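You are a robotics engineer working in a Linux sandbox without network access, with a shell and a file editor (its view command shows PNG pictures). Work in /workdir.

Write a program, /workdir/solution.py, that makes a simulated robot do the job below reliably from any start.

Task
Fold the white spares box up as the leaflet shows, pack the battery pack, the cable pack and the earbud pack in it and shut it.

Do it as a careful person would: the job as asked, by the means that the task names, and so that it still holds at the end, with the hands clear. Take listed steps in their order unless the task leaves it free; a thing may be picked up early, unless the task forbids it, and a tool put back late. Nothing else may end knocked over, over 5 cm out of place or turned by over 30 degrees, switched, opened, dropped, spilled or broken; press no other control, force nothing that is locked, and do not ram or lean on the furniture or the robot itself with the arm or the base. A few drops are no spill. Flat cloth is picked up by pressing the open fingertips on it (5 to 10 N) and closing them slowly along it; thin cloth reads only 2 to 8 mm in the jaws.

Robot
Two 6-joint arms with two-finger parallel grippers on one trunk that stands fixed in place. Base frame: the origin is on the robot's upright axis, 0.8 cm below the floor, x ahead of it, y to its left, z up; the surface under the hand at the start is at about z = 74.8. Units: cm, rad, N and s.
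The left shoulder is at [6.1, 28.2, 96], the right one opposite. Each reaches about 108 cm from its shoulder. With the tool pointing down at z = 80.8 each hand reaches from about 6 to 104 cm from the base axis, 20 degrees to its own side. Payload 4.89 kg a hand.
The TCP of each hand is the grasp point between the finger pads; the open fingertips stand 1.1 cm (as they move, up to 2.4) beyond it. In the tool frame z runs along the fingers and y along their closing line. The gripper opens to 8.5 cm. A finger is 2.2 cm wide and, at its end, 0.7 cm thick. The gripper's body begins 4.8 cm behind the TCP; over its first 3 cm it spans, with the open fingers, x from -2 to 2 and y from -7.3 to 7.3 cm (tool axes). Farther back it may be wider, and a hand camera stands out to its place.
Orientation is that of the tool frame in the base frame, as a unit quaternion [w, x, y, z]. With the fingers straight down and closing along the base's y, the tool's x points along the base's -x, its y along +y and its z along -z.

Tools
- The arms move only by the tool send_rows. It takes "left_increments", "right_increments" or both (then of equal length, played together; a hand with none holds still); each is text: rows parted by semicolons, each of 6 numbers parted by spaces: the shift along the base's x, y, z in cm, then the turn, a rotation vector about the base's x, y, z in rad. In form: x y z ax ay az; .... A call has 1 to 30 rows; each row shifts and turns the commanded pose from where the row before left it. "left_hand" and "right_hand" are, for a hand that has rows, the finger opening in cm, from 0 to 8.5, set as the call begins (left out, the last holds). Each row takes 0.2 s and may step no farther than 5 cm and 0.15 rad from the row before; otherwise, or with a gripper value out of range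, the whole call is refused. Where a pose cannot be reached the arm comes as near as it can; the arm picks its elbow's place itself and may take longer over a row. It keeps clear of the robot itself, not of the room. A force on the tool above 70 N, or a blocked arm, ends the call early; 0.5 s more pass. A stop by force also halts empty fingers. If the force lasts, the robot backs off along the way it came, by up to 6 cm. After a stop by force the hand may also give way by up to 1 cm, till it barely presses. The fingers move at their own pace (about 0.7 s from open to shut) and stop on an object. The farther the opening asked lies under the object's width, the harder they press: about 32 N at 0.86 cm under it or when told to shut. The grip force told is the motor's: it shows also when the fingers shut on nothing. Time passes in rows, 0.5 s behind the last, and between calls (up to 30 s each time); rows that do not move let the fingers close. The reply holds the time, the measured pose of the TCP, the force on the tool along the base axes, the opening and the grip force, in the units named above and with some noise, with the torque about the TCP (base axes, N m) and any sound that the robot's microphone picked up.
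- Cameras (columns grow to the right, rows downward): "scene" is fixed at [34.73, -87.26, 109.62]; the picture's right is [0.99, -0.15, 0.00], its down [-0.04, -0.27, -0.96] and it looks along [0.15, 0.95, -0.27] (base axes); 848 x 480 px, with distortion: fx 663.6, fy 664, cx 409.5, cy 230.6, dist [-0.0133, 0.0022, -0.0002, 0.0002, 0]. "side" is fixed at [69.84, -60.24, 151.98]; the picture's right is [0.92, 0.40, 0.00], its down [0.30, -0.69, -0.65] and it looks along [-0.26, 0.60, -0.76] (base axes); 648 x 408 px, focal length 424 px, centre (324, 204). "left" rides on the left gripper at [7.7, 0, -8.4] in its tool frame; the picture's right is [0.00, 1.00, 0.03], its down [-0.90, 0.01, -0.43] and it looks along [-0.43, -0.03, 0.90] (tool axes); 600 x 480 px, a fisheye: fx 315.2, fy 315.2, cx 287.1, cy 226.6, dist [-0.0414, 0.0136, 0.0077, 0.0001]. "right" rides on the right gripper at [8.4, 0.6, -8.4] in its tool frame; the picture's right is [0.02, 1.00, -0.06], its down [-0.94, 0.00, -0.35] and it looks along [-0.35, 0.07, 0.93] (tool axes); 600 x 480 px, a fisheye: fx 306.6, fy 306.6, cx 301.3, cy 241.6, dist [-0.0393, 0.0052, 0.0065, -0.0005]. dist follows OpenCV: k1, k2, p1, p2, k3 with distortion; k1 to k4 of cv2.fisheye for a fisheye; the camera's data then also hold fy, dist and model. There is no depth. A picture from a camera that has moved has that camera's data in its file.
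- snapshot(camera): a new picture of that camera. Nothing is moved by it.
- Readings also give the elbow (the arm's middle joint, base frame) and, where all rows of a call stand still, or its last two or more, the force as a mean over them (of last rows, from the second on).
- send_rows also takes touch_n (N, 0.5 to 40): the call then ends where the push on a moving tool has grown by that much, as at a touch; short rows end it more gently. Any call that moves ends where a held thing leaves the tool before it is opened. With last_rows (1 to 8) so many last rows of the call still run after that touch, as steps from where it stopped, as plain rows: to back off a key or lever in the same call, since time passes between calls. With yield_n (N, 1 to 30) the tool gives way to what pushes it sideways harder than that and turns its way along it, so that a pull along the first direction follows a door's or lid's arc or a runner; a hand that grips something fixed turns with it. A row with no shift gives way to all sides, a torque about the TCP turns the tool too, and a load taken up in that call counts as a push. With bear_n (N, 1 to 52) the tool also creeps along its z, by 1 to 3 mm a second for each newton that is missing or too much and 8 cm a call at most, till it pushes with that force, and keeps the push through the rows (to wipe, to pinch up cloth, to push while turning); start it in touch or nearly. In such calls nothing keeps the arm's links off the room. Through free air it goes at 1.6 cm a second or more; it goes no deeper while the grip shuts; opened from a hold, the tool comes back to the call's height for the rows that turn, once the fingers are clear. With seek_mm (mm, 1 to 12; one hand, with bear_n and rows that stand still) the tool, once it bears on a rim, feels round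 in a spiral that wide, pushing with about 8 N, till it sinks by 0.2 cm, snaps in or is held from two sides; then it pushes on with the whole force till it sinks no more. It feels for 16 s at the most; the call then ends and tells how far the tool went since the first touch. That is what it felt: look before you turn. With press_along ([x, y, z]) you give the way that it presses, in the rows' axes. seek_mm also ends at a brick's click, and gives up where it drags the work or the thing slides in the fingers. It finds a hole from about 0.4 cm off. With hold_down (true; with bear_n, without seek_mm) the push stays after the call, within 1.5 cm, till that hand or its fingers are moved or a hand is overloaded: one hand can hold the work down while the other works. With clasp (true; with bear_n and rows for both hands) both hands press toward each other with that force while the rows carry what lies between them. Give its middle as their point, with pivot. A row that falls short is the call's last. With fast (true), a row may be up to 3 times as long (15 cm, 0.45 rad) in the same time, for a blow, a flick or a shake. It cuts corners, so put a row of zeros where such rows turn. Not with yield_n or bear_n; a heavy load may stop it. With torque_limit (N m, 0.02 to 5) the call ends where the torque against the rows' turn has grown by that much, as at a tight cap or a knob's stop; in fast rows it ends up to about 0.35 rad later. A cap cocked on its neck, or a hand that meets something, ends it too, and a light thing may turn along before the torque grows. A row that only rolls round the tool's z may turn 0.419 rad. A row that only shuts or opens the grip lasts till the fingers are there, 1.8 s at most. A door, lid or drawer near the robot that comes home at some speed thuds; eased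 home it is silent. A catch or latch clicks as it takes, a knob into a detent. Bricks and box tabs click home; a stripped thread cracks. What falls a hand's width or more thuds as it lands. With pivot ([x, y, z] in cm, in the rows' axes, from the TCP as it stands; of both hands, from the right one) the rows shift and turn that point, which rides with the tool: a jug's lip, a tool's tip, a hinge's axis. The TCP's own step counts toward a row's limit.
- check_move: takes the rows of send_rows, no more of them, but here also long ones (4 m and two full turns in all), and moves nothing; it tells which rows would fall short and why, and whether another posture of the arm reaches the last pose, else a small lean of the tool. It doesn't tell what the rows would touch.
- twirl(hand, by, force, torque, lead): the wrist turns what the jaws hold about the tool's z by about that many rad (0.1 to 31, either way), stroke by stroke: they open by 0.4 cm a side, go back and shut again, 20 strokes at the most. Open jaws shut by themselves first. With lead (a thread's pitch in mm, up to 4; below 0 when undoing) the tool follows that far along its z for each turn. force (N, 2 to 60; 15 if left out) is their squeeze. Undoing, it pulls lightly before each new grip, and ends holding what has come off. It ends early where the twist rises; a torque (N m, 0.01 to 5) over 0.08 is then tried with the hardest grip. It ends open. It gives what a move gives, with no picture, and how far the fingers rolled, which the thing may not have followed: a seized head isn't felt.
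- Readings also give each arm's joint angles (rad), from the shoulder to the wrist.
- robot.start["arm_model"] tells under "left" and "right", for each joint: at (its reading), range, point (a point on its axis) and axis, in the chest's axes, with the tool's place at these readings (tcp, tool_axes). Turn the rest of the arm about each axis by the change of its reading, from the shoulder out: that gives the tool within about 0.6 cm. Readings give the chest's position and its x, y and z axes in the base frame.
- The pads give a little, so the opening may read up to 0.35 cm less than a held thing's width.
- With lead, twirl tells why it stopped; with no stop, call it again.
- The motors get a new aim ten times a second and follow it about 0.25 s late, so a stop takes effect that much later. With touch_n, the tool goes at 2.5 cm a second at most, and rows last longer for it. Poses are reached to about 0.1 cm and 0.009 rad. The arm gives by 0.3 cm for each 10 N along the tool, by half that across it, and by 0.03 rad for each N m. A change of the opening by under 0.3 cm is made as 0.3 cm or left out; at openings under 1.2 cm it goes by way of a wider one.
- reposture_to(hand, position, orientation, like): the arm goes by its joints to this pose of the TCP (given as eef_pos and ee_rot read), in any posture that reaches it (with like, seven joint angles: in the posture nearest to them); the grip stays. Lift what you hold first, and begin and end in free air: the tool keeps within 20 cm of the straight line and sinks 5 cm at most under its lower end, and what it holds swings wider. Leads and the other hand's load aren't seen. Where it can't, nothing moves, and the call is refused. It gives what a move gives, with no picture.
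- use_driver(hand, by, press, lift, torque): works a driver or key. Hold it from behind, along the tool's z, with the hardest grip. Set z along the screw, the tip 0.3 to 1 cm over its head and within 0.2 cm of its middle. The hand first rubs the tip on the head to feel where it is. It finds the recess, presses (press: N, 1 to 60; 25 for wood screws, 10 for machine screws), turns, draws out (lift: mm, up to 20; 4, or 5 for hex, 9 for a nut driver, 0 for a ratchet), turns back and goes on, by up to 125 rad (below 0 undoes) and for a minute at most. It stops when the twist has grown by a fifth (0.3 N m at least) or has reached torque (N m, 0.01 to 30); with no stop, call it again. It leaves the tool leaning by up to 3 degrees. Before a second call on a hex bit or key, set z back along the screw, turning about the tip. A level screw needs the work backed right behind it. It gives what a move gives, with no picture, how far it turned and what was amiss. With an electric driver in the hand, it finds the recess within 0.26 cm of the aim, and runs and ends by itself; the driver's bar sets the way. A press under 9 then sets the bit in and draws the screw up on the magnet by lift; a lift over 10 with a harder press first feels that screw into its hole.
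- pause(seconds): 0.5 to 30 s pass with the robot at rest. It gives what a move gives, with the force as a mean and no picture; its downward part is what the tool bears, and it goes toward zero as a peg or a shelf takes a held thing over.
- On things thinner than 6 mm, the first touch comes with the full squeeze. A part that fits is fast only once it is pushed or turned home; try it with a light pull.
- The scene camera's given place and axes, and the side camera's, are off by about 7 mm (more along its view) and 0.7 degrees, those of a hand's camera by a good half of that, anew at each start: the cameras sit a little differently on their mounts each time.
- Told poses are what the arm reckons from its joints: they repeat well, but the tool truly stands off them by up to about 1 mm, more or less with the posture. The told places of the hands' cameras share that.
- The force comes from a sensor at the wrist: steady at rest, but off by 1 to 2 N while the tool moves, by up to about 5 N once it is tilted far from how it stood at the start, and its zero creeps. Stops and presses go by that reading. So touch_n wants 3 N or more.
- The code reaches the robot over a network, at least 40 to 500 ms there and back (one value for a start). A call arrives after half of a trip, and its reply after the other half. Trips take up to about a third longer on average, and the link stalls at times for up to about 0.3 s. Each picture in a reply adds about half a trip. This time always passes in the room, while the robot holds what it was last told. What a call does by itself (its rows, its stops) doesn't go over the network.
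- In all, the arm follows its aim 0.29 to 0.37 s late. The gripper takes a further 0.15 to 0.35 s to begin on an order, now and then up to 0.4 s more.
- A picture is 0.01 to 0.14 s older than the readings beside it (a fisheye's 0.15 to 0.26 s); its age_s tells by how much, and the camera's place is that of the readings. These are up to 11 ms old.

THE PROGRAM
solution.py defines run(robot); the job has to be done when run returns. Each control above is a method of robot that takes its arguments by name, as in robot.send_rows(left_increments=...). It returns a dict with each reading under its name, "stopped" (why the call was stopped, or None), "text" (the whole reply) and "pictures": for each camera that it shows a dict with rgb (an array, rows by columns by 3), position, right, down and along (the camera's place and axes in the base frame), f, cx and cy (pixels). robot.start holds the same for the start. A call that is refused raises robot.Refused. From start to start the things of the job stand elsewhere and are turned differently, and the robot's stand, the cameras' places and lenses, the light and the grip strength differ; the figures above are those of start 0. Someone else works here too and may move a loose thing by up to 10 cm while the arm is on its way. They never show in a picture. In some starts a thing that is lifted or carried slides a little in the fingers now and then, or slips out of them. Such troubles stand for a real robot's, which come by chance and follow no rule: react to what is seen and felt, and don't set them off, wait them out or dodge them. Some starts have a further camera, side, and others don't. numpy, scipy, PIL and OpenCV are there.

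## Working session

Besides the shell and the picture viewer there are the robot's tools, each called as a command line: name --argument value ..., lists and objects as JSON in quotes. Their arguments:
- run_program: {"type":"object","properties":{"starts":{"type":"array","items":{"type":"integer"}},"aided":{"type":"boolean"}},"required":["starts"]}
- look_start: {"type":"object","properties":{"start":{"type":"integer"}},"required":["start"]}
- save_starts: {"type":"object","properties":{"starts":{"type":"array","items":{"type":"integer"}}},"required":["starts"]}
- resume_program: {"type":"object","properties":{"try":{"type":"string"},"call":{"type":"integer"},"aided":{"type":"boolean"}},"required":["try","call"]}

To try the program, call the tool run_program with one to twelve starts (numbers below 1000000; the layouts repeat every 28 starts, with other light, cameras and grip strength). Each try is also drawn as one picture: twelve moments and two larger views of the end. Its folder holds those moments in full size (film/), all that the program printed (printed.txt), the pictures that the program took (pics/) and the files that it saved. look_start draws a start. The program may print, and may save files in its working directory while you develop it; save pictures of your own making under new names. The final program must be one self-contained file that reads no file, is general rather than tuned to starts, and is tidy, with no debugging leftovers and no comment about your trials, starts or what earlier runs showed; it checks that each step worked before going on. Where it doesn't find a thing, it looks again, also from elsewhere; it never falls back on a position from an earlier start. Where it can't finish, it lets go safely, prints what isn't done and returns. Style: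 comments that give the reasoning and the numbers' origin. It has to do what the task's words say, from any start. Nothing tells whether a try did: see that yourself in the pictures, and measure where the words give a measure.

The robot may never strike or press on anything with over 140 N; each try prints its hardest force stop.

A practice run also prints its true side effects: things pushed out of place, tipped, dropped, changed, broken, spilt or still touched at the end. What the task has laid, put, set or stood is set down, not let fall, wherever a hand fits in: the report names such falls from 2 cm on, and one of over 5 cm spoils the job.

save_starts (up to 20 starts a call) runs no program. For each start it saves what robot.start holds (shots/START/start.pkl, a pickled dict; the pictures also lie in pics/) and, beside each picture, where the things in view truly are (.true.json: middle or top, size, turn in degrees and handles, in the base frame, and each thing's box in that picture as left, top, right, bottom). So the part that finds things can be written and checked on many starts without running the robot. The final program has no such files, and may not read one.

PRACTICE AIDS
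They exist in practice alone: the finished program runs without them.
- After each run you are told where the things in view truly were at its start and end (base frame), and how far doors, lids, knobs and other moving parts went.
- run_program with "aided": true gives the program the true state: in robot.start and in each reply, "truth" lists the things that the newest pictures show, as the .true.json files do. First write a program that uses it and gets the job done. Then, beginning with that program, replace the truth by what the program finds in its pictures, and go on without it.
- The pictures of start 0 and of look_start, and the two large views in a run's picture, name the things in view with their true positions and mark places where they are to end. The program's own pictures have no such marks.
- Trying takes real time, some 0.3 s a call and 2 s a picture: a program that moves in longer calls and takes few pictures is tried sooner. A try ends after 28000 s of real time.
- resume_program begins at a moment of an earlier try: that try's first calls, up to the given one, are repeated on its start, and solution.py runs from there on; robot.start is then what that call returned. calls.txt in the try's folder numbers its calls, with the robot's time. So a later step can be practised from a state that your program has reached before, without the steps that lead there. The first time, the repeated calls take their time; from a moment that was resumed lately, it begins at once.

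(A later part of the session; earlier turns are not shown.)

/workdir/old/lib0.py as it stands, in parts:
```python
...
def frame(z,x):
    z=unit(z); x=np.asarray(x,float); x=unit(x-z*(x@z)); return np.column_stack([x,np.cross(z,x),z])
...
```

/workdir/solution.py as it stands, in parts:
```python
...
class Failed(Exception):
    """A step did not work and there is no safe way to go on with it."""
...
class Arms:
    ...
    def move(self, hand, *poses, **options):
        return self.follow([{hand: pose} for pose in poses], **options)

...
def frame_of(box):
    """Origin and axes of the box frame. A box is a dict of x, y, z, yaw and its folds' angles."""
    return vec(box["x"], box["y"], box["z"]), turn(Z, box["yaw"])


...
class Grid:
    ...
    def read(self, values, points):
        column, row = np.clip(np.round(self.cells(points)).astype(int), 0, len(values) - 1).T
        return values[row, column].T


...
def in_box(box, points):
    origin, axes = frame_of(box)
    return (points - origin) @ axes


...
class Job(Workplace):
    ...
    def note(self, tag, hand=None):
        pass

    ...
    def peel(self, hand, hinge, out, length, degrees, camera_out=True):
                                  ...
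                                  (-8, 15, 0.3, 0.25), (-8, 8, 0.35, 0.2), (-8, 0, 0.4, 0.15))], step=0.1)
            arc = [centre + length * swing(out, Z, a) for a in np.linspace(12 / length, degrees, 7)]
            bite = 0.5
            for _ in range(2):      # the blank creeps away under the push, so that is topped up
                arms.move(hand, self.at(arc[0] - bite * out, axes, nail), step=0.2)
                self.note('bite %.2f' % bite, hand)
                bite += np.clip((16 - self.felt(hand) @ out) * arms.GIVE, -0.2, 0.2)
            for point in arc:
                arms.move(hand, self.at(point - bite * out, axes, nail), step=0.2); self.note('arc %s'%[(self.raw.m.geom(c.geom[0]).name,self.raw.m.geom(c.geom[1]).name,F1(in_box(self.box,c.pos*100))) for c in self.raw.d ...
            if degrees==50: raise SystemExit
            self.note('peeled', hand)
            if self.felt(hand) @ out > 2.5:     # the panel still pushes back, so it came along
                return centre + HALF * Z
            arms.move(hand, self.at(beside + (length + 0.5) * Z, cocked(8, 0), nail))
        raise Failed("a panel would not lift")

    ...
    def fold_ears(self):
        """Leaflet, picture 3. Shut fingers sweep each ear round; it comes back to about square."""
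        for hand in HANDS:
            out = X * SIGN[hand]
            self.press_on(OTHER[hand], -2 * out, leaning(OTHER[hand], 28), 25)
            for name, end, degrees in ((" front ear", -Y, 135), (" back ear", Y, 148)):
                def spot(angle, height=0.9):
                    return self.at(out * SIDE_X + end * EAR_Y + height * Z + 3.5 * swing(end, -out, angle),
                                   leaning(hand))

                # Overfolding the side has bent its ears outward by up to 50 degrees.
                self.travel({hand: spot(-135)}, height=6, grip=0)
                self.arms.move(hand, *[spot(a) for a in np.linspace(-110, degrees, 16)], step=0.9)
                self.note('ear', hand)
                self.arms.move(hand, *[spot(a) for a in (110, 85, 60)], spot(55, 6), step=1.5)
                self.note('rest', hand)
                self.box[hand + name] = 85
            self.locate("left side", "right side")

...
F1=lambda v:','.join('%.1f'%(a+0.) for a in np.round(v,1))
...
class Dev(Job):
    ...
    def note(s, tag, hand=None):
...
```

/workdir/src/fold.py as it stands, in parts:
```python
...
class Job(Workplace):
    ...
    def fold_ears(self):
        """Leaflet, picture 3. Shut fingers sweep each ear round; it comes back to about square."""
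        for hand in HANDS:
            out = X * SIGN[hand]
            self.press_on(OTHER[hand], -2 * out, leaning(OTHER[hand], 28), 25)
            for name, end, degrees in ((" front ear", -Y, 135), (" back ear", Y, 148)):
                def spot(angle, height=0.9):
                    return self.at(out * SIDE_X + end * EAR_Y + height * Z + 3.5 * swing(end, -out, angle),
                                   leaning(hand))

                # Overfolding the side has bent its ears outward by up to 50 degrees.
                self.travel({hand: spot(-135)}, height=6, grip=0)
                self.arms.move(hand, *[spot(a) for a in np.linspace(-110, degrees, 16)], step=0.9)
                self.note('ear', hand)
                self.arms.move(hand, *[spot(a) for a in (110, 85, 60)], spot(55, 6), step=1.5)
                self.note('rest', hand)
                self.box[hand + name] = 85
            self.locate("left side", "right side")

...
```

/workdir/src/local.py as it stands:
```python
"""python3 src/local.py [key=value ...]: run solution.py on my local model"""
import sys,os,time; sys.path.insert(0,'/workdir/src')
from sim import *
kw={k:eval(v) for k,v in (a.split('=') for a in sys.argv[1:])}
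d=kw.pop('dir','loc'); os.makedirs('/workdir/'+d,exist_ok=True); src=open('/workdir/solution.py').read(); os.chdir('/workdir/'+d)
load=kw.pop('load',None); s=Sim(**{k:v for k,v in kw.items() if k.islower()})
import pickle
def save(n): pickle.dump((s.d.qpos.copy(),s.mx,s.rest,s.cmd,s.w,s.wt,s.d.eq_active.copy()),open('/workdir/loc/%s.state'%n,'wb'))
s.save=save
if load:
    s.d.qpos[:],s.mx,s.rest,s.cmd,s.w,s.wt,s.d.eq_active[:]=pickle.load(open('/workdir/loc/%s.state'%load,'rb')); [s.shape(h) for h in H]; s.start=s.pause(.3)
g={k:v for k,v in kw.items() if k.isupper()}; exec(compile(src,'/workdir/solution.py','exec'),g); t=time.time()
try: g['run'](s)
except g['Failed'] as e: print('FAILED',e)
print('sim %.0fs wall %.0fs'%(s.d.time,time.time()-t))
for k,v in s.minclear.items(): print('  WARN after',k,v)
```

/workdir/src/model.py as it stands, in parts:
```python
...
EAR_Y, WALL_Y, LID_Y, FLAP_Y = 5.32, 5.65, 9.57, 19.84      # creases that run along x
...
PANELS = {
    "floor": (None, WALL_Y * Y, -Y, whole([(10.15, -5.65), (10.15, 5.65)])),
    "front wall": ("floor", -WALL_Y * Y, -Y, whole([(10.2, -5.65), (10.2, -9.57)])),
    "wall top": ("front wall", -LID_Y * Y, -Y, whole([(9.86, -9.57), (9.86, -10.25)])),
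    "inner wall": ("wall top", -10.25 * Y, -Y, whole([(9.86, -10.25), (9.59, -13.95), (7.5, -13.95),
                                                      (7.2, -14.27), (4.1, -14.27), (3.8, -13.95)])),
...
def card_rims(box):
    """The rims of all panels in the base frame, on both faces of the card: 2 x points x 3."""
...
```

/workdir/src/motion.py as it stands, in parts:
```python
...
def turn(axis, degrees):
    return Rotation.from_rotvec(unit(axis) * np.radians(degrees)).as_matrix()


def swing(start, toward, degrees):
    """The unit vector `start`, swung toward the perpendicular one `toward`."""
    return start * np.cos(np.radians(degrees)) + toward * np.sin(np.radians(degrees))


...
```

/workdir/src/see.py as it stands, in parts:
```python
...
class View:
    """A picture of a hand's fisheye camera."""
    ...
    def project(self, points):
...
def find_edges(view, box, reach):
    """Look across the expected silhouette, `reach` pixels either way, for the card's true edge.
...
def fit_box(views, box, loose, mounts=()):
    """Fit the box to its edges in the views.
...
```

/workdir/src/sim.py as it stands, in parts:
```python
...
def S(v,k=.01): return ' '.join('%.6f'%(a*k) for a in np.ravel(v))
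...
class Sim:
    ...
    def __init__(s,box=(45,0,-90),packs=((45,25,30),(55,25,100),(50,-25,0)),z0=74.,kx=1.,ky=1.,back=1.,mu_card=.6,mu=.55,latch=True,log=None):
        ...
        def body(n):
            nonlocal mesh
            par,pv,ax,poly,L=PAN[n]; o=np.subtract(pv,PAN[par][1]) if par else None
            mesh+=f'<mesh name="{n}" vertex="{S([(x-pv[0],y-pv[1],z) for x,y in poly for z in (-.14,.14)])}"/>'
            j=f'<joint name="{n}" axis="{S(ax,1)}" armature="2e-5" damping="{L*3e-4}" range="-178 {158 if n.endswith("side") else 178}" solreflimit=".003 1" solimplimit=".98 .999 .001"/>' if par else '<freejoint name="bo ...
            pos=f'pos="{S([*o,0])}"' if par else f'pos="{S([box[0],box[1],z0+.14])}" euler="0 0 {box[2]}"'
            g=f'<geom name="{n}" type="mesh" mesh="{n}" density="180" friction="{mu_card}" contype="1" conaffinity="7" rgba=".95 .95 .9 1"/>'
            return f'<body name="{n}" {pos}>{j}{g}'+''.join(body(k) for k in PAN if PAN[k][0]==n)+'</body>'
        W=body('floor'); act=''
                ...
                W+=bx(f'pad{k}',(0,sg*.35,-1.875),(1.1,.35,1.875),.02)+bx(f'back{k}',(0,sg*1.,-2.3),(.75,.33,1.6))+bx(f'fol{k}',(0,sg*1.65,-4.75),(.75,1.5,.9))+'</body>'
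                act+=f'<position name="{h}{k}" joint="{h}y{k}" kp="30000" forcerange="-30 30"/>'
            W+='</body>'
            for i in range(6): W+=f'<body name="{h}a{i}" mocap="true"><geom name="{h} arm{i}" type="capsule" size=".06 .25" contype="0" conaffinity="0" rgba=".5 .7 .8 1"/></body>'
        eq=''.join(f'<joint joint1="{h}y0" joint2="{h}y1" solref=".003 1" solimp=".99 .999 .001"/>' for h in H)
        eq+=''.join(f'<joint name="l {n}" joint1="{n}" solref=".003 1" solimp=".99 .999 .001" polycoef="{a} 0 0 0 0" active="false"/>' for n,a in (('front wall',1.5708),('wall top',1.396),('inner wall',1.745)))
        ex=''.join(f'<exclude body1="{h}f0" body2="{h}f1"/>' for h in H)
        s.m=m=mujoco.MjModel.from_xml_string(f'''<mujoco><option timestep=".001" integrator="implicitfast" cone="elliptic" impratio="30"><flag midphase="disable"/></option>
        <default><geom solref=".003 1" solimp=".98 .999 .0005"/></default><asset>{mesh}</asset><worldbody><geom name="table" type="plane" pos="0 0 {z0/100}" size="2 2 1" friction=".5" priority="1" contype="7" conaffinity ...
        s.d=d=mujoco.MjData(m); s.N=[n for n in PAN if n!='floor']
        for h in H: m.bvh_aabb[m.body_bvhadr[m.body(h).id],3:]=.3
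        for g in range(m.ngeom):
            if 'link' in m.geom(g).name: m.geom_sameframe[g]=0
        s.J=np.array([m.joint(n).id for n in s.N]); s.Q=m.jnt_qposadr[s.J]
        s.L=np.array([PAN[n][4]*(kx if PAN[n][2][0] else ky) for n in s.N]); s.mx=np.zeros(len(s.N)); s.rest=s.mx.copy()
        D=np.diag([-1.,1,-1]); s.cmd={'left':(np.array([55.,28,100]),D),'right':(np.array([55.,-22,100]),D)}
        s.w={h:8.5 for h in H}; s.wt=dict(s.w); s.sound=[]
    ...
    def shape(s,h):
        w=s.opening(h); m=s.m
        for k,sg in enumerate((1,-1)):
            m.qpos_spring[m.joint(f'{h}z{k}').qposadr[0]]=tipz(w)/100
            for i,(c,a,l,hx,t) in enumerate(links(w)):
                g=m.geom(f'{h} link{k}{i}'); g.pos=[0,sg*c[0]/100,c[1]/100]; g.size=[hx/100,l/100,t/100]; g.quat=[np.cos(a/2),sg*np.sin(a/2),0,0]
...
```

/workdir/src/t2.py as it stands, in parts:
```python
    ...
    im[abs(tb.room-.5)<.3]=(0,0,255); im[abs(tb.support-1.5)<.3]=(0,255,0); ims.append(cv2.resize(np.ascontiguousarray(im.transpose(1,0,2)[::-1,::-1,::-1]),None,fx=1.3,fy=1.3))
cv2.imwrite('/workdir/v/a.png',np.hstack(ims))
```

```bash
cd /workdir && python3 - <<'E'
s=open('solution.py').read()
s=s.replace("            if degrees==50: raise SystemExit\n","            self.kk=getattr(self,'kk',0)+(degrees==50)\n            if self.kk==2: raise SystemExit\n").replace("F1(in_box(self.box,c.pos*100)))","F1(in_box(self.box,c.pos*100)),F1(c.frame[:3]@frame_of(self.box)[1]))").replace("(self.raw.m.geom(c.geom[0]).name,self.raw.m.geom(c.geom[1]).name,F1","(F1").replace("name][:1],hand)","name][:3],hand)")
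open('solution.py','w').write(s)
E
python3 src/local.py "load='6'"; tail -11 loc/log.txt | cut -c1-200
```

```text
236 peeled r(2.0,22.2,2.2) F(0,0,0) O(-1,-4,36)  
241 edge r(1.8,23.8,-0.1) F(0,0,0) O(1,-3,40) box=-0.1,1.0,3.5/-84/38 
243 bite 0.50 r(2.0,23.6,0.0) F(2,14,-2) O(1,-4,41) lf=12 box=-0.1,0.9,3.5/-84/38 
244 bite 0.57 r(2.0,23.6,0.1) F(2,15,-1) O(-2,-5,37)  
245 arc [('1.4,22.5,0.5', '0.0,-1.0,0.0'), ('1.9,22.4,0.5', '0.0,-1.0,0.0')] r(2.0,23.5,0.1) F(1,16,-1) O(1,-6,39)  
246 arc [('1.4,22.4,0.8', '0.0,-1.0,0.0'), ('1.9,22.4,0.8', '0.0,-1.0,0.0')] r(2.0,23.5,0.4) F(1,15,-3) O(0,-5,40) lf=19 box=-0.1,0.8,3.5/-84/38 
247 arc [('1.4,22.3,0.8', '0.0,-1.0,0.0'), ('1.9,22.2,0.8', '0.0,-1.0,0.0')] r(2.0,23.3,0.8) F(1,14,-3) O(2,-8,39) box=-0.2,0.7,3.5/-85/38 
248 arc [] r(2.0,22.8,1.3) F(0,0,0) O(0,-7,38) lf=4 
249 arc [] r(2.0,22.6,1.6) F(0,0,0) O(4,-7,43)  
250 arc [] r(2.0,22.3,1.9) F(0,0,0) O(2,-7,39)  
251 arc [] r(2.0,22.0,2.2) F(0,0,0) O(0,-5,36) box=-0.2,0.8,3.5/-85/38 
```

```bash
cd /workdir && python3 - <<'E'
s=open('src/sim.py').read()
s=s.replace("""            return f'<body name="{n}" {pos}>{j}{g}'""","""            if n in ('floor','lid'): g+=''.join(f'<geom type="sphere" size=".0014" pos="{S([x-pv[0],y-pv[1],0])}" mass="0" contype="0" conaffinity="8"/>' for x,y in poly)
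            return f'<body name="{n}" {pos}>{j}{g}'""").replace('priority="1" contype="7"','priority="1" contype="15"')
open('src/sim.py','w').write(s)
E
./mk loc/state6.pkl; time python3 src/local.py "load='6'" | awk '!s[$5$6$7]++'; ./ll loc/log.txt 7 99 "hold|edge|bite|over [lr].-?8|lw=" | cut -c1-140 | head -50
```

```text
sim 238s wall 34s
183 look  
205 look  
218 peeled r(2.0,22.6,2.3) F(1,9,2) lf=57 box=-0.1,1.1,3.5/-85/38 
219 over r(2.0,20.5,2.3) F(0,7,4) lf=101 
220 rest r(2.0,23.5,0.5) F(0,0,0) lf=49 
223 look box=0.0,1.2,3.5/-85/38 
226 grip r(10.1,2.4,4.5) F(1,1,-1) w0.26 rs=90 box=0.0,1.2,3.4/-84/37 
227 tip r(10.2,0.3,1.7) F(1,0,3) w0.27 box=0.0,0.0,0.1/-85/1 
228 open r(10.1,0.2,1.6) F(0,0,0) w3.00 box=0.0,0.0,0.0/-85/0 
231 look  
== 7 fold_lid_leaves done, call 231, 120 s
237 picked l(-32.8,8.6,5.0) F(0,0,0) w4.79  
239 over l(-6.1,0.2,5.0) F(0,0,0) w4.79 bat=-6.1,0.2,5.3/0/0 
243 placed l(-6.1,0.2,5.7) F(0,0,0) w5.49 box=-0.1,0.0,0.0/-85/0 bat=-6.1,0.1,0.9/0/0 
245 look box=0.0,0.0,0.0/-85/0 bat=-6.0,0.1,0.9/0/0 
251 picked l(-29.2,24.3,5.0) F(0,0,0) w4.79  
253 over l(0.0,0.2,5.0) F(0,0,0) w4.79 cab=0.0,0.1,5.3/0/0 
257 placed l(0.0,0.2,6.2) F(0,0,0) w5.49 cab=0.0,0.1,0.9/0/0 
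259 look  
265 picked r(25.6,9.3,5.0) F(0,0,0) w4.79  
267 over r(6.0,0.1,5.0) F(0,0,0) w4.79 ear=6.0,0.1,5.3/0/0 
271 placed r(6.0,0.1,6.2) F(0,0,0) w5.49 rs=88 box=0.1,0.0,0.0/-85/0 cab=0.0,0.2,0.9/0/0 ear=6.1,0.1,0.9/0/0 
273 look box=0.0,0.0,0.0/-85/0 bat=-6.0,0.2,0.9/0/0 ear=6.0,0.1,0.9/0/0 
== 8 pack_all done, call 273, 188 s
279 up r(0.0,2.9,13.0) F(0,1,0) w6.00 bw=85 l=7 
280 lid r(0.0,-2.0,11.6) F(0,2,2) w6.00 bw=91 l=38 rbe=99 lbe=99 
281 tuck r(0.0,-1.0,11.1) F(0,1,3) w4.03 lf=55 
282 tuck r(0.0,-1.1,10.7) F(0,0,3) w3.79 lf=65 
286 tuck r(0.0,-1.9,9.9) F(0,-1,4) w3.75 l=45 lf=73 box=0.0,-0.2,0.0/-85/0 bat=-6.0,0.0,0.9/0/0 cab=0.0,0.0,0.9/0/0 ear=6.0,-0.1,0.9/0/0 
287 tuck r(0.0,-2.6,8.8) F(0,-3,4) w3.63 l=52 lf=78 
288 tuck r(0.0,-3.0,7.5) F(0,-6,4) w3.31 bw=89 l=64 lf=89 rbe=97 
289 tuck r(0.0,-3.1,6.2) F(0,-8,3) w2.97 bw=86 l=75 lf=101 box=0.0,-0.3,0.0/-85/0 bat=-6.0,-0.1,0.9/0/0 cab=0.0,-0.1,0.9/0/0 
290 tuck r(0.0,-3.3,5.2) F(0,-6,6) w3.07 l=81 lf=99 rbe=93 lbe=93 
291 let r(0.0,-4.1,5.3) F(0,0,0) w3.06 lf=90 rbe=89 lbe=89 box=0.0,-0.6,0.0/-85/0 bat=-6.1,-0.4,0.9/-0/0 cab=0.0,-0.4,0.9/0/0 ear=6.0,-0.4,0
295 press r(0.0,-2.1,4.0) F(0,-2,5) l=93 lf=84 
298 look box=0.0,0.0,0.0/-85/0 bat=-6.1,0.2,0.9/-0/0 cab=0.0,0.2,0.9/0/0 ear=6.0,0.2,0.9/0/0 
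== 9 shut done, call 298, 238 s
real	0m34.449s
user	0m34.029s
sys	0m0.074s
```

```bash
cd /workdir && sed -i 's/(" front ear", -Y, 135), (" back ear", Y, 148)/(" front ear", -Y, 130), (" back ear", Y, 145)/' src/fold.py && ./mk
```

```text
(no output)
```

run_program --starts '[3,0]' --aided true

```text
start 3: the program ran to its end; ended at 408 s after 178 calls; force stops 0; side effects: none; picture: runs/029_start3/film.png
truly, at the start (base frame, cm): white spares box middle [62.2, -1.9, 73.5], turned -107.0 degrees; battery pack middle [49.9, 27.8, 74.2], turned 90.0 degrees; white spares box inside top [62.3, -2.0, 73.6], turned -107.0 degrees; cable pack middle [50.0, 17.7, 74.1], turned -162.0 degrees; earbud pack middle [47.3, -26.2, 74.1], turned -39.0 degrees; white spares box right side middle [58.6, -13.5, 73.5], turned to 0.0 degrees (shut 90.0, open 0.0); white spares box right back ear middle [65.8, -15.7, 73.5], turned to 0.0 degrees (shut 90.0, open 0.0); white spares box right front ear middle [51.2, -11.2, 73.5], turned to 0.0 degrees (shut 90.0, open 0.0); white spares box right lid wing middle [73.2, -17.0, 73.5], turned to 0.0 degrees (shut 90.0, open 0.0); white spares box back wall middle [69.5, -4.2, 73.5], turned to -0.0 degrees (shut 90.0, open 0.0); white spares box front wall middle [54.9, 0.3, 73.5], turned to -0.0 degrees (shut 90.0, open 0.0); white spares box lid middle [76.2, -6.3, 73.5], turned to -0.0 degrees (shut 90.0, open 0.0); white spares box wall top middle [52.7, 1.0, 73.5], turned to -0.0 degrees (shut 90.0, open 0.0); white spares box left front ear middle [58.4, 11.9, 73.5], turned to 0.0 degrees (shut 90.0, open 0.0); white spares box inner wall middle [50.6, 1.7, 73.5], turned to 0.0 degrees (shut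 90.0, open 0.0); white spares box left side middle [65.8, 9.6, 73.5], turned to 0.0 degrees (shut 90.0, open 0.0)
truly, at the end (base frame, cm): white spares box middle [58.2, -4.6, 73.5], turned -94.0 degrees; battery pack middle [49.9, 27.8, 74.2], turned 90.0 degrees; white spares box inside top [58.3, -4.6, 73.6], turned -94.0 degrees; cable pack middle [50.0, 17.7, 74.1], turned -162.0 degrees; earbud pack middle [47.3, -26.2, 74.1], turned -39.0 degrees; white spares box left side middle [58.8, 5.6, 75.5], turned to 90.1 degrees (shut 90.0, open 0.0); white spares box left back ear middle [66.0, 6.4, 75.4], turned to -34.5 degrees (shut 90.0, open 0.0); white spares box right back ear middle [64.6, -16.4, 75.4], turned to -34.8 degrees (shut 90.0, open 0.0); white spares box right side middle [57.5, -14.7, 75.5], turned to 90.1 degrees (shut 90.0, open 0.0); white spares box left front ear middle [53.2, 3.5, 75.4], turned to 86.6 degrees (shut 90.0, open 0.0); white spares box inner wall middle [50.7, -4.1, 78.8], turned to 6.9 degrees (shut 90.0, open 0.0); white spares box right front ear middle [52.2, -11.9, 75.4], turned to 86.6 degrees (shut 90.0, open 0.0); white spares box right lid wing middle [72.4, -16.6, 73.5], turned to 0.0 degrees (shut 90.0, open 0.0); white spares box wall top middle [50.0, -4.1, 76.7], turned to 55.5 degrees (shut 90.0, open 0.0); white spares box left lid wing middle [73.8, 5.6, 73.5], turned to 0.4 degrees (shut 90.0, open 0.0); white spares box front wall middle [51.2, -4.1, 75.0], turned to 48.1 degrees (shut 90.0, open 0.0)
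truly, parts that move: white spares box right side turns from 90 (shut) to 0 (open) degrees: 0 at the start, 0 to 161.6 on the way, 90.1 at the end; white spares box right back ear turns from 90 (shut) to 0 (open) degrees: 0 at the start, -78.9 to 0 on the way, -34.8 at the end; white spares box right front ear turns from 90 (shut) to 0 (open) degrees: 0 at the start, -78.9 to 94.8 on the way, 86.6 at the end; white spares box right lid wing turns from 90 (shut) to 0 (open) degrees: 0 at the start, 0 to 0 on the way, 0 at the end; white spares box back wall turns from 90 (shut) to 0 (open) degrees: -0 at the start, -0 to 0.1 on the way, -0 at the end; white spares box front wall turns from 90 (shut) to 0 (open) degrees: -0 at the start, -0 to 87.1 on the way, 48.1 at the end; white spares box lid turns from 90 (shut) to 0 (open) degrees: -0 at the start, -0 to 0.3 on the way, 0 at the end; white spares box wall top turns from 90 (shut) to 0 (open) degrees: -0 at the start, -0 to 95.7 on the way, 55.5 at the end
FAILED the inner wall's tabs did not click home

start 0: the program ran to its end; ended at 396 s after 215 calls; force stops 0; side effects: none; picture: runs/029_start0/film.png
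truly, at the start (base frame, cm): white spares box middle [42.1, -5.5, 74.9], turned 140.0 degrees; battery pack middle [52.5, 26.1, 75.6], turned 136.0 degrees; white spares box inside top [42.0, -5.7, 75.1], turned 140.0 degrees; cable pack middle [51.9, -33.5, 75.6], turned -39.0 degrees; earbud pack middle [63.8, 28.6, 75.6], turned 76.0 degrees; white spares box left side middle [51.3, -13.3, 74.9], turned to 0.0 degrees (shut 90.0, open 0.0); white spares box left back ear middle [46.5, -19.1, 74.9], turned to 0.0 degrees (shut 90.0, open 0.0); white spares box left front ear middle [56.3, -7.4, 74.9], turned to -0.0 degrees (shut 90.0, open 0.0); white spares box left lid wing middle [40.9, -24.1, 74.9], turned to 0.0 degrees (shut 90.0, open 0.0); white spares box back wall middle [37.2, -11.4, 74.9], turned to -0.0 degrees (shut 90.0, open 0.0); white spares box front wall middle [47.0, 0.3, 74.9], turned to -0.0 degrees (shut 90.0, open 0.0); white spares box wall top middle [48.5, 2.1, 74.9], turned to -0.0 degrees (shut 90.0, open 0.0); white spares box lid middle [32.6, -16.8, 74.9], turned to -0.0 degrees (shut 90.0, open 0.0); white spares box inner wall middle [49.9, 3.8, 74.9], turned to -0.0 degrees (shut 90.0, open 0.0); leaflet middle [81.0, -5.9, 88.1], turned -81.0 degrees; white spares box lid flap middle [28.3, -21.9, 74.9], turned to 0.0 degrees (shut 90.0, open 0.0)
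truly, at the end (base frame, cm): white spares box middle [35.9, -1.2, 74.9], turned -105.0 degrees; battery pack middle [52.5, 26.1, 75.6], turned 136.0 degrees; white spares box inside top [36.0, -1.2, 75.1], turned -105.0 degrees; cable pack middle [51.9, -33.5, 75.6], turned -39.0 degrees; earbud pack middle [63.8, 28.6, 75.6], turned 76.0 degrees; white spares box right lid wing middle [45.5, -15.4, 80.6], turned to 0.8 degrees (shut 90.0, open 0.0); white spares box lid flap middle [53.4, -6.0, 84.5], turned to 0.0 degrees (shut 90.0, open 0.0); white spares box left lid wing middle [51.4, 6.0, 80.6], turned to 0.3 degrees (shut 90.0, open 0.0); white spares box lid middle [48.3, -4.6, 80.4], turned to 0.3 degrees (shut 90.0, open 0.0); white spares box left side middle [38.5, 8.6, 76.9], turned to 90.8 degrees (shut 90.0, open 0.0); white spares box left back ear middle [45.6, 8.3, 76.9], turned to -45.6 degrees (shut 90.0, open 0.0); white spares box right back ear middle [39.1, -10.3, 76.9], turned to 84.3 degrees (shut 90.0, open 0.0); white spares box left front ear middle [32.7, 7.7, 76.8], turned to 89.5 degrees (shut 90.0, open 0.0); white spares box wall top middle [30.7, 0.2, 78.9], turned to 88.0 degrees (shut 90.0, open 0.0); white spares box right side middle [33.1, -11.0, 76.9], turned to 89.4 degrees (shut 90.0, open 0.0); white spares box inner wall middle [31.1, 0.1, 77.0], turned to 91.0 degrees (shut 90.0, open 0.0)
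truly, parts that move: white spares box left side turns from 90 (shut) to 0 (open) degrees: 0 at the start, 0 to 161.6 on the way, 90.8 at the end; white spares box left back ear turns from 90 (shut) to 0 (open) degrees: 0 at the start, -85.7 to 0 on the way, -45.6 at the end; white spares box left front ear turns from 90 (shut) to 0 (open) degrees: -0 at the start, -78.9 to 101.2 on the way, 89.5 at the end; white spares box left lid wing turns from 90 (shut) to 0 (open) degrees: 0 at the start, 0 to 0.3 on the way, 0.3 at the end; white spares box back wall turns from 90 (shut) to 0 (open) degrees: -0 at the start, -0.3 to 88.6 on the way, 37.1 at the end; white spares box front wall turns from 90 (shut) to 0 (open) degrees: -0 at the start, -0 to 90.7 on the way, 89.2 at the end; white spares box wall top turns from 90 (shut) to 0 (open) degrees: -0 at the start, -0 to 98.4 on the way, 88 at the end; white spares box lid turns from 90 (shut) to 0 (open) degrees: -0 at the start, -0.1 to 0.3 on the way, 0.3 at the end
FAILED the box is not to be found
```

```bash
cd /workdir; ./ll runs/029_start3/log.txt 0 99 "hold|edge|bite|pinch" | cut -c1-130; ./ll runs/029_start0/log.txt 2 99 "hold|edge|bite|raise " | cut -c1-130
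```

```text
17 survey e(-0.1,0.0) b(0.0,-0.1) c(0.0,-0.1) box=-0.1,0.1,0.0/-107/0 
== 0 survey done, call 17, 33 s
17 goal [56, -4, -90]  
22 look 1.00  err 0.1,0.0,0.0/-0.2  
35 peeled l(-14.6,-0.6,1.9) F(-12,-1,3) ls=34 
36 over l(-8.7,-0.6,1.7) F(-15,-6,19) lfe=-32 ls=149 lbe=-32 
37 over l(-8.4,-0.6,1.2) F(-8,-3,14) lfe=-75 ls=160 lbe=-75 
38 over l(-8.4,-0.6,1.1) F(-10,-4,19) lfe=-78 lbe=-78 
39 over l(-8.4,-0.5,1.1) F(-10,-5,24)  
40 over l(-8.4,-0.5,1.1) F(-11,-7,28)  
41 rest l(-12.9,-0.6,2.7) F(1,-1,1) lfe=-43 ls=94 lbe=-43 
47 look 0.88 ls~100 err 0.1,0.0,0.0/-0.3  
51 grip l(-10.2,0.2,1.3) F(1,0,1) w0.29 ls=90 
52 slid l(-10.2,0.2,1.4) F(0,0,0) w0.29 box=-0.1,0.0,0.0/-90/0 
58 look 0.85 ls~95 err 0.0,0.0,0.0/0.1  
71 peeled r(14.4,0.0,1.9) F(14,-1,4) rs=35 
72 over r(8.4,0.0,1.6) F(15,-6,20) rs=150 rbe=-38 rfe=-38 box=-0.2,0.2,0.0/-90/0 
73 over r(8.1,0.0,1.1) F(10,-5,16) rs=160 rbe=-77 rfe=-77 
74 over r(8.1,0.0,1.1) F(12,-6,20) rbe=-79 rfe=-79 
75 over r(8.1,0.0,1.1) F(13,-8,27)  
76 over r(8.1,0.0,1.1) F(11,-9,32) rs=162 
77 rest r(12.7,0.0,2.6) F(-1,0,0) rs=94 rbe=-44 rfe=-44 
83 look 0.79 rs~99 err 0.0,-0.1,0.0/0.3  
== 1 raise_sides done, call 83, 180 s
90 ear l(-7.2,-3.5,1.1) F(4,-13,4) lfe=95 ls=92 box=0.0,1.7,0.0/-102/0 
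91 rest l(-7.2,-7.3,6.1) F(0,0,1) lfe=52 
94 ear l(-8.1,2.4,1.0) F(1,1,0) lbe=-34 box=3.0,-0.6,0.0/-104/0 
95 rest l(-7.2,7.4,6.1) F(1,0,1) box=3.3,-0.2,0.0/-106/0 
101 look 0.85 ls~98 rs~99 err 0.0,0.0,0.0/-0.1  
108 ear r(7.3,-3.5,1.0) F(-4,-12,3) rfe=95 box=-0.1,1.7,0.0/-94/0 
109 rest r(7.3,-7.3,6.1) F(0,-1,-1) rs=92 rfe=52 
112 ear r(8.0,2.4,1.0) F(-1,0,-1) rbe=-34 box=-3.1,-0.5,0.0/-92/0 
113 rest r(7.3,7.3,6.1) F(0,-1,-1) box=-3.3,-0.2,0.0/-90/0 
119 look 0.82 ls~98 rs~98 err 0.0,0.0,0.0/-0.3  
== 2 fold_ears done, call 119, 270 s
== 3 square_sides done, call 119, 270 s
132 peeled r(3.0,-12.3,3.5) F(1,-8,2) rs=88 fw=6 wt=40 iw=14 ls=88 box=0.1,0.7,0.0/-89/0 
133 curl r(2.9,-9.5,3.6) F(-2,-5,1) wt=84 iw=11 
134 back r(2.9,-13.6,3.9) F(0,0,-1) fw=1 wt=41 iw=1 
137 grip r(2.8,-9.2,1.5) F(-1,6,4) w0.32 wt=73 iw=16 box=0.1,0.6,0.0/-89/0 
138 raise r(2.8,-8.8,2.8) F(-6,2,-11) w0.32 rs=79 rfe=55 fw=19 wt=64 lfe=55 iw=12 ls=79 box=0.1,0.6,0.0/-90/0 
139 raise r(2.8,-7.3,4.4) F(-2,-1,-6) w0.32 rfe=78 fw=49 wt=49 lfe=77 iw=5 box=0.1,0.6,0.0/-89/0 
140 raise r(2.8,-5.4,5.2) F(-3,-6,4) w0.32 rfe=86 fw=76 wt=37 lfe=86 iw=-1 
141 raise r(2.8,-7.8,4.1) F(-2,4,-3) w0.32 rfe=74 fw=41 wt=51 lfe=74 iw=8 
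142 open r(2.9,-7.8,4.4) F(-1,0,0) w4.99 rfe=71 fw=35 wt=41 lfe=71 iw=4 
148 look 0.70 fw~38 wt~45 err 0.1,0.0,0.0/-0.1  
== 4 raise_front done, call 148, 343 s
154 up r(2.8,-5.0,5.4) F(5,-10,22) w4.80 rfe=88 fw=82 wt=27 lfe=88 iw=-2 box=0.0,0.1,0.0/-89/0 
162 latch r(2.8,-4.7,2.0) F(-2,-2,13) w7.01 rs=90 fw=83 wt=94 iw=15 ls=90 
163 latch r(2.8,-4.7,2.0) F(0,6,10) w7.04  
164 latch r(2.8,-4.7,2.0) F(-2,11,10) w7.04  
171 press l(-5.3,-5.1,4.0) F(0,-4,14) fw=71 wt=96 iw=13 box=0.4,-0.9,0.0/-94/0  STOP stopped in row 5 (right hand): the held thing
172 open r(2.9,-4.6,2.2) F(0,0,3) w6.40  
178 look 0.80 fw~43 err 0.1,0.0,0.0/0.6 rfe=87 fw=48 wt=56 lfe=87 iw=7 
178 FAILED the inner wall's tabs did not click home  
101 ear l(-7.5,-3.1,0.9) F(0,-1,0) lfe=101 box=0.1,1.4,0.0/-102/0 
102 rest l(-7.4,-7.3,6.1) F(-1,0,0) lfe=52 
105 ear l(-8.2,2.5,1.0) F(-1,1,0) ls=93 lbe=-33 box=2.9,-0.7,0.0/-103/0 
106 rest l(-7.3,7.3,6.2) F(0,0,0) box=3.2,-0.3,0.0/-106/0 
112 look 0.71 ls~98 rs~97 err 0.0,0.1,0.0/-0.4  
119 ear r(7.4,-3.1,1.0) F(0,-1,0) rfe=152 rs=88 box=0.0,0.1,0.0/-106/0 
120 rest r(7.2,-7.3,6.1) F(0,0,-1) rfe=77 rs=86 
123 ear r(8.1,2.5,1.0) F(0,0,0) rbe=166 
124 rest r(7.3,7.3,6.2) F(0,0,0) rbe=84 
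130 look 0.73 ls~99 rs~94 err -0.1,0.0,0.0/-0.4  
== 2 fold_ears done, call 130, 242 s
== 3 square_sides done, call 130, 242 s
143 peeled r(3.2,-12.4,3.6) F(5,-8,4) ls=88 wt=43 iw=15 box=0.0,0.6,0.0/-105/0 
144 curl r(3.0,-9.5,3.6) F(-1,-4,2) fw=8 wt=85 iw=11 
145 back r(3.0,-13.6,4.0) F(0,0,0) fw=1 wt=41 iw=1 
148 grip r(2.9,-9.2,1.6) F(0,5,6) w0.33 wt=73 iw=15 box=0.0,0.5,0.0/-105/0 
153 open r(3.1,-7.8,4.6) F(0,1,0) w5.00 lfe=71 fw=36 wt=41 iw=3 
159 look 0.68 fw~36 wt~46 err 0.0,0.0,0.0/0.3  
== 4 raise_front done, call 159, 302 s
165 up r(3.2,-4.8,4.6) F(-1,-5,3) w4.33 lfe=88 fw=82 wt=52 iw=5 rfe=88 rs=81 box=0.0,0.1,0.0/-105/0 
166 pinch r(3.2,-4.1,4.0) F(1,-2,2) w4.33 lfe=96 fw=88 wt=62 iw=7 rfe=95 
168 pinch r(3.0,-4.0,3.2) F(2,0,4) w4.03 ls=88 lfe=89 wt=78 iw=10 rfe=97 rs=86  STOP stopped in row 4 (right hand): the held thing
170 pinch r(3.0,-4.0,2.7) F(1,1,4) w3.81 fw=90 wt=90 rfe=90 rs=89  STOP stopped in row 3 (right hand): the held thing left the too
171 pinch r(3.0,-4.1,2.3) F(1,1,7) w3.55 ls=90 fw=88 wt=98 iw=14 
175 pinch r(3.0,-4.2,2.0) F(2,1,7) w3.03 iw=28 box=-0.1,0.2,0.0/-105/0  STOP stopped in row 2 (right hand): the held thing left th
176 pinch r(3.0,-4.5,1.7) F(0,3,6) w2.41 iw=44 
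177 pinch r(3.0,-4.7,1.6) F(1,3,8) w1.96 iw=58 
178 latch r(3.0,-4.5,0.6) F(1,7,3) w2.41 iw=60 
179 latch r(3.0,-4.9,0.6) F(-1,6,1) w1.70 wt=78 iw=89 box=0.0,0.1,0.0/-105/0 
180 latch r(3.0,-5.2,0.6) F(-1,3,5) w0.93 fw=90 wt=72 iw=108 
186 press l(-5.4,-5.0,4.3) F(-1,-7,24) wt=75 iw=105 box=0.0,0.0,0.0/-105/0 
187 open r(3.0,-5.4,1.2) F(0,0,0) w6.07 wt=88 iw=91 heard: click, click
193 look 0.72 fw~87 err 0.0,0.1,0.0/-0.1  
== 5 roll_inner_wall done, call 193, 358 s
196 grip r(10.2,0.3,1.6) F(1,0,1) w0.33 box=0.0,-0.1,0.1/-105/0 
197 tip r(10.2,-5.1,5.0) F(4,0,1) w0.33 lbe=-73 bw=35 box=0.0,-6.3,4.0/-105/40 
198 tip r(10.2,-2.2,5.6) F(3,0,1) w0.33 lbe=-83 bw=70 rbe=88 box=0.1,-3.9,5.4/-104/70 
199 tip r(10.2,-0.4,5.4) F(2,2,5) w0.33 lbe=-86 bw=89 box=0.0,-2.2,5.7/-104/89 
200 tip r(10.2,-4.9,5.0) F(3,0,0) w0.30 lbe=-78 bw=42 rbe=85 box=0.1,-6.2,4.0/-105/42 
201 open r(10.1,-4.9,5.1) F(1,0,0) w3.00 lbe=-46 bw=37 box=0.0,-7.8,0.0/-105/0 
215 FAILED the box is not to be found box=0.0,0.3,0.0/-105/0 
```

```bash
cd /workdir && grep -E "^(8[4-9]|9[0-5]) " runs/029_start3/log.txt | cut -c1-120; grep -E "^(9[6-9]|10[0-6]) " runs/029_start0/log.txt | cut -c1-120;  grep -E "^(15[5-9]|16[01]) " runs/029_start3/log.txt | cut -c1-120; ls runs/029_start3/pics | tr '\n' ' ' | cut -c1-600; ls runs/029_start3/film; sed -n '88,95p' runs/029_start3/calls.txt | cut -c1-100
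```

```text
90 ear l(-7.2,-3.5,1.1) F(4,-13,4) O(1,7,24) lfe=95 ls=92 box=0.0,1.7,0.0/-102/0 
91 rest l(-7.2,-7.3,6.1) F(0,0,1) O(1,6,24) lfe=52 
94 ear l(-8.1,2.4,1.0) F(1,1,0) O(8,-9,24) lbe=-34 box=3.0,-0.6,0.0/-104/0 
95 rest l(-7.2,7.4,6.1) F(1,0,1) O(10,0,25) box=3.3,-0.2,0.0/-106/0 
101 ear l(-7.5,-3.1,0.9) F(0,-1,0) O(0,6,24) lfe=101 box=0.1,1.4,0.0/-102/0 
102 rest l(-7.4,-7.3,6.1) F(-1,0,0) O(1,7,24) lfe=52 
105 ear l(-8.2,2.5,1.0) F(-1,1,0) O(6,-7,24) ls=93 lbe=-33 box=2.9,-0.7,0.0/-103/0 
106 rest l(-7.3,7.3,6.2) F(0,0,0) O(9,2,25) box=3.2,-0.3,0.0/-106/0 
155 pinch r(2.8,-4.3,5.1) F(2,-7,27) w4.93 O(-2,-6,38) fw=87 wt=35 
156 pinch r(2.8,-4.1,4.9) F(5,-7,36) w4.54 O(-2,-5,38) rfe=91 wt=43 lfe=91 
157 pinch r(2.8,-4.2,4.2) F(4,-5,28) w5.57 O(-2,-6,38) rs=82 rfe=89 fw=85 wt=55 lfe=89 iw=4 ls=82 
158 pinch r(2.8,-4.2,3.4) F(2,-3,16) w6.43 O(-2,-6,38) fw=83 wt=67 iw=8 
159 pinch r(2.8,-4.4,3.2) F(-1,-3,16) w6.53 O(-2,-6,38) rs=84 wt=73 iw=10 ls=84 
160 pinch r(2.8,-4.5,3.0) F(-2,-3,18) w6.37 O(-2,-6,38) fw=81 wt=80 
161 pinch r(2.8,-4.7,2.9) F(1,0,19) w6.27 O(-2,-5,38) rs=87 wt=85 iw=12 ls=87 
000_left.json 000_left.png 000_right.json 000_right.png 000_scene.json 000_scene.png 000_side.json 000_side.png 005_left.json 005_left.png 006_right.json 006_right.png 010_left.json 010_left.png 011_right.json 011_right.png 015_left.json 015_left.png 016_right.json 016_right.png 027_left.json 027_left.png 028_right.json 028_right.png 061_left.json 061_left.png 062_right.json 062_right.png 075_left.json 075_left.png 076_right.json 076_right.png 106_left.json 106_left.png 107_right.json 107_right.png 128_left.json 128_left.png 129_right.json 129_right.png 149_left.json 149_left.png 150_right.jso
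00_0s.png
01_24s.png
02_45s.png
03_74s.png
04_97s.png
05_121s.png
06_152s.png
07_181s.png
08_226s.png
09_291s.png
10_344s.png
11_408s.png
88 192.0 s send_rows
89 199.1 s send_rows
90 200.6 s send_rows
91 203.5 s send_rows
92 205.8 s send_rows
93 212.9 s send_rows
94 214.3 s send_rows
95 217.4 s send_rows
```

```bash
cd /workdir && ./mk runs/029_start3/state1.pkl 3 && python3 - <<'E'
s=open('solution.py').read()
s=s.replace("""                self.arms.move(hand, *[spot(a) for a in np.linspace(-110, degrees, 16)], step=0.9)
""","""                self.note('down',hand)
                for a in np.linspace(-110, degrees, 13): self.arms.move(hand, spot(a), step=0.9); self.note('a%d'%a,hand)
                raise Failed('x')
""")
open('solution.py','w').write(s)
E
```

```text
(no output)
```

resume_program --try "029_start3" --call 83 --aided true

```text
start 3: the program ran to its end; ended at 211 s after 18 calls; force stops 0; side effects: order box is still touched; order box left front ear is still touched; picture: runs/030_start3/film.png
truly, at the start (base frame, cm): white spares box middle [62.2, -1.9, 73.5], turned -107.0 degrees; battery pack middle [49.9, 27.8, 74.2], turned 90.0 degrees; white spares box inside top [62.3, -2.0, 73.6], turned -107.0 degrees; cable pack middle [50.0, 17.7, 74.1], turned -162.0 degrees; earbud pack middle [47.3, -26.2, 74.1], turned -39.0 degrees; white spares box right side middle [58.6, -13.5, 73.5], turned to 0.0 degrees (shut 90.0, open 0.0); white spares box right back ear middle [65.8, -15.7, 73.5], turned to 0.0 degrees (shut 90.0, open 0.0); white spares box right front ear middle [51.2, -11.2, 73.5], turned to 0.0 degrees (shut 90.0, open 0.0); white spares box right lid wing middle [73.2, -17.0, 73.5],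 turned to 0.0 degrees (shut 90.0, open 0.0); white spares box back wall middle [69.5, -4.2, 73.5], turned to -0.0 degrees (shut 90.0, open 0.0); white spares box front wall middle [54.9, 0.3, 73.5], turned to -0.0 degrees (shut 90.0, open 0.0); white spares box lid middle [76.2, -6.3, 73.5], turned to -0.0 degrees (shut 90.0, open 0.0); white spares box wall top middle [52.7, 1.0, 73.5], turned to -0.0 degrees (shut 90.0, open 0.0); white spares box left front ear middle [58.4, 11.9, 73.5], turned to 0.0 degrees (shut 90.0, open 0.0); white spares box inner wall middle [50.6, 1.7, 73.5], turned to 0.0 degrees (shut 90.0, open 0.0); white spares box left side middle [65.8, 9.6, 73.5], turned to 0.0 degrees (shut 90.0, open 0.0)
truly, at the end (base frame, cm): white spares box middle [56.2, -3.9, 73.5], turned -90.0 degrees; battery pack middle [49.9, 27.8, 74.2], turned 90.0 degrees; white spares box inside top [56.4, -3.9, 73.6], turned -90.0 degrees; cable pack middle [50.0, 17.7, 74.1], turned -162.0 degrees; earbud pack middle [47.3, -26.2, 74.1], turned -39.0 degrees; white spares box left front ear middle [52.9, 5.1, 75.5], turned to 150.1 degrees (shut 90.0, open 0.0); white spares box left side middle [56.2, 6.3, 75.5], turned to 88.2 degrees (shut 90.0, open 0.0); white spares box right side middle [56.3, -13.9, 75.5], turned to 94.2 degrees (shut 90.0, open 0.0); white spares box front wall middle [48.6, -3.9, 73.5], turned to -0.0 degrees (shut 90.0, open 0.0); white spares box back wall middle [63.8, -3.8, 73.5], turned to 0.0 degrees (shut 90.0, open 0.0); white spares box wall top middle [46.3, -3.9, 73.5], turned to 0.0 degrees (shut 90.0, open 0.0); white spares box left back ear middle [63.1, 7.9, 75.4], turned to -43.4 degrees (shut 90.0, open 0.0);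 white spares box right back ear middle [63.2, -15.4, 75.5], turned to -43.7 degrees (shut 90.0, open 0.0); white spares box right front ear middle [49.2, -15.6, 75.5], turned to -43.6 degrees (shut 90.0, open 0.0); white spares box inner wall middle [44.1, -3.9, 73.5], turned to -0.0 degrees (shut 90.0, open 0.0); white spares box lid middle [70.9, -3.8, 73.5], turned to 0.0 degrees (shut 90.0, open 0.0)
truly, parts that move: white spares box right side turns from 90 (shut) to 0 (open) degrees: 0 at the start, 0 to 161.6 on the way, 94.2 at the end; white spares box right back ear turns from 90 (shut) to 0 (open) degrees: 0 at the start, -78.9 to 0 on the way, -43.7 at the end; white spares box right front ear turns from 90 (shut) to 0 (open) degrees: 0 at the start, -78.9 to 0.1 on the way, -43.6 at the end; white spares box right lid wing turns from 90 (shut) to 0 (open) degrees: 0 at the start, 0 to 0 on the way, 0 at the end; white spares box back wall turns from 90 (shut) to 0 (open) degrees: -0 at the start, -0 to -0 on the way, 0 at the end; white spares box front wall turns from 90 (shut) to 0 (open) degrees: -0 at the start, -0 to -0 on the way, -0 at the end; white spares box lid turns from 90 (shut) to 0 (open) degrees: -0 at the start, -0 to -0 on the way, 0 at the end; white spares box wall top turns from 90 (shut) to 0 (open) degrees: -0 at the start, -0 to -0 on the way, 0 at the end
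FAILED x
```

```bash
cd /workdir; cut -c1-130 runs/030*/log.txt
```

```text
88 down l(-12.6,-2.8,1.0) F(0,0,1) O(0,-8,25) rbe=-44 lbe=-43 rs=94 ls=90 rfe=-44 lfe=-43 box=0.0,0.1,0.0/-90/0 
89 a-110 l(-13.4,-4.1,1.1) F(0,0,1) O(0,-7,25)  
90 a-90 l(-13.6,-5.3,1.0) F(0,0,1) O(0,-7,25)  
91 a-70 l(-13.4,-6.5,1.0) F(0,0,1) O(0,-7,25)  
92 a-50 l(-12.8,-7.5,1.0) F(0,0,1) O(0,-7,24) lfe=-24 
93 a-30 l(-11.9,-8.3,1.0) F(-1,1,2) O(0,-7,25) lfe=-6 
94 a-10 l(-10.7,-8.8,1.0) F(0,0,0) O(0,-7,25) lfe=15 
95 a10 l(-9.5,-8.8,1.0) F(-1,-1,0) O(0,-7,25) lfe=35 
96 a30 l(-8.4,-8.4,1.0) F(-2,0,2) O(0,-6,25) ls=93 lfe=56 
97 a50 l(-7.4,-7.6,1.0) F(-1,0,1) O(0,-6,24) lfe=74 
98 a70 l(-6.8,-6.6,1.0) F(0,-1,0) O(0,-7,25) lfe=92 
99 a90 l(-6.6,-5.3,1.0) F(0,-1,1) O(0,-6,24) lfe=115 
100 a110 l(-6.8,-4.2,1.1) F(0,-1,1) O(1,-6,25) ls=91 lfe=133 
101 a130 l(-7.5,-3.1,1.0) F(1,-1,1) O(0,-6,25) ls=89 lfe=150 
101 FAILED x  
```

```bash
cd /workdir && cat > src/shots.py <<'E'
"""helpers to replay the pictures of a dev run offline"""
import pickle,glob,sys
exec(''.join(open('/workdir/src/%s.py'%n).read() for n in ('motion','model','see','table','place')))
TRUE=lambda n:{'flap':'lid flap'}.get(n,n.replace('wing','lid wing'))
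def load(run):
    d=glob.glob('/workdir/runs/%s*'%run)[0]; S=pickle.load(open(d+'/shots.pkl','rb'))
    F=sorted(f for f in glob.glob(d+'/pics/*.png') if f.endswith(('left.png','right.png')))[-len(S):]; out=[]
    for (n,hand,pic,tool,op,mount,box,T),f in zip(S,F):
        assert hand in f
        v=View(hand,{**pic,'rgb':cv2.imread(f)[...,::-1]},tool,op,mount); v.n,v.box,v.T,v.file=n,box,T,f
        b=T.get('white spares box')
        if b:
            t={k:T[TRUE(k)]['now'] if TRUE(k) in T else box.get(k,0) for k in PANELS if k!='floor'}
            c=np.array(b['centre'])-turn(Z,b['yaw'])@(WALL_Y*(Y+swing(-Y,Z,b['tilt'])))
            t.update(x=c[0],y=c[1],z=box['z'],yaw=b['yaw'],floor=b['tilt']); t['back wall']-=b['tilt']; v.true=t
        out.append(v)
    return out
def overlay(v,box,k=2,edges=True,pad=15):
    px=v.project(card_rims(box)); lo=np.maximum(px.min((0,1))-pad,0).astype(int); hi=(px.max((0,1))+pad).astype(int)
    im=cv2.resize(np.ascontiguousarray(v.picture['rgb'][lo[1]:hi[1],lo[0]:hi[0],::-1]),None,fx=k,fy=k,interpolation=cv2.INTER_CUBIC)
    if edges:
        which,nor,found,clear=find_edges(v,box,4)
        for p,n,f,c in zip(px[which],nor,found,clear):
            cv2.circle(im,tuple(((p-lo+.5)*k).astype(int)),1,(0,160,0) if c and abs((p-f)@n)<2 else (0,0,255),-1)
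    return im
def sheet(ims,cols=2,path='/workdir/v/a.png'):
    h,w=np.max([i.shape[:2] for i in ims],0); ims=[cv2.copyMakeBorder(i,0,h-i.shape[0],0,w-i.shape[1],0) for i in ims]; cols=min(cols,len(ims)); ims+=[ims[0]*0]*(-len(ims)%cols)
    cv2.imwrite(path,np.vstack([np.hstack(ims[i:i+cols]) for i in range(0,len(ims),cols)]))
E
python3 - <<'E'
exec(open('/workdir/src/shots.py').read())
V=load('029_start0'); print([v.n for v in V])
ims=[]
for n in (158,192):
    P=[v for v in V if v.n in (n,n+1)]
    b,s=fit_box(P,P[1].true,dict(x=1,y=1,yaw=2)); print(s)
    ims+=[overlay(v,b,1.5) for v in P]
sheet(ims)
E
```

```text
[4, 5, 8, 9, 12, 13, 21, 22, 46, 47, 57, 58, 68, 69, 93, 94, 111, 112, 129, 130, 158, 159, 192, 193, 206, 207, 210, 211, 214, 215]
0.7043478260869566
0.7396694214876033
```

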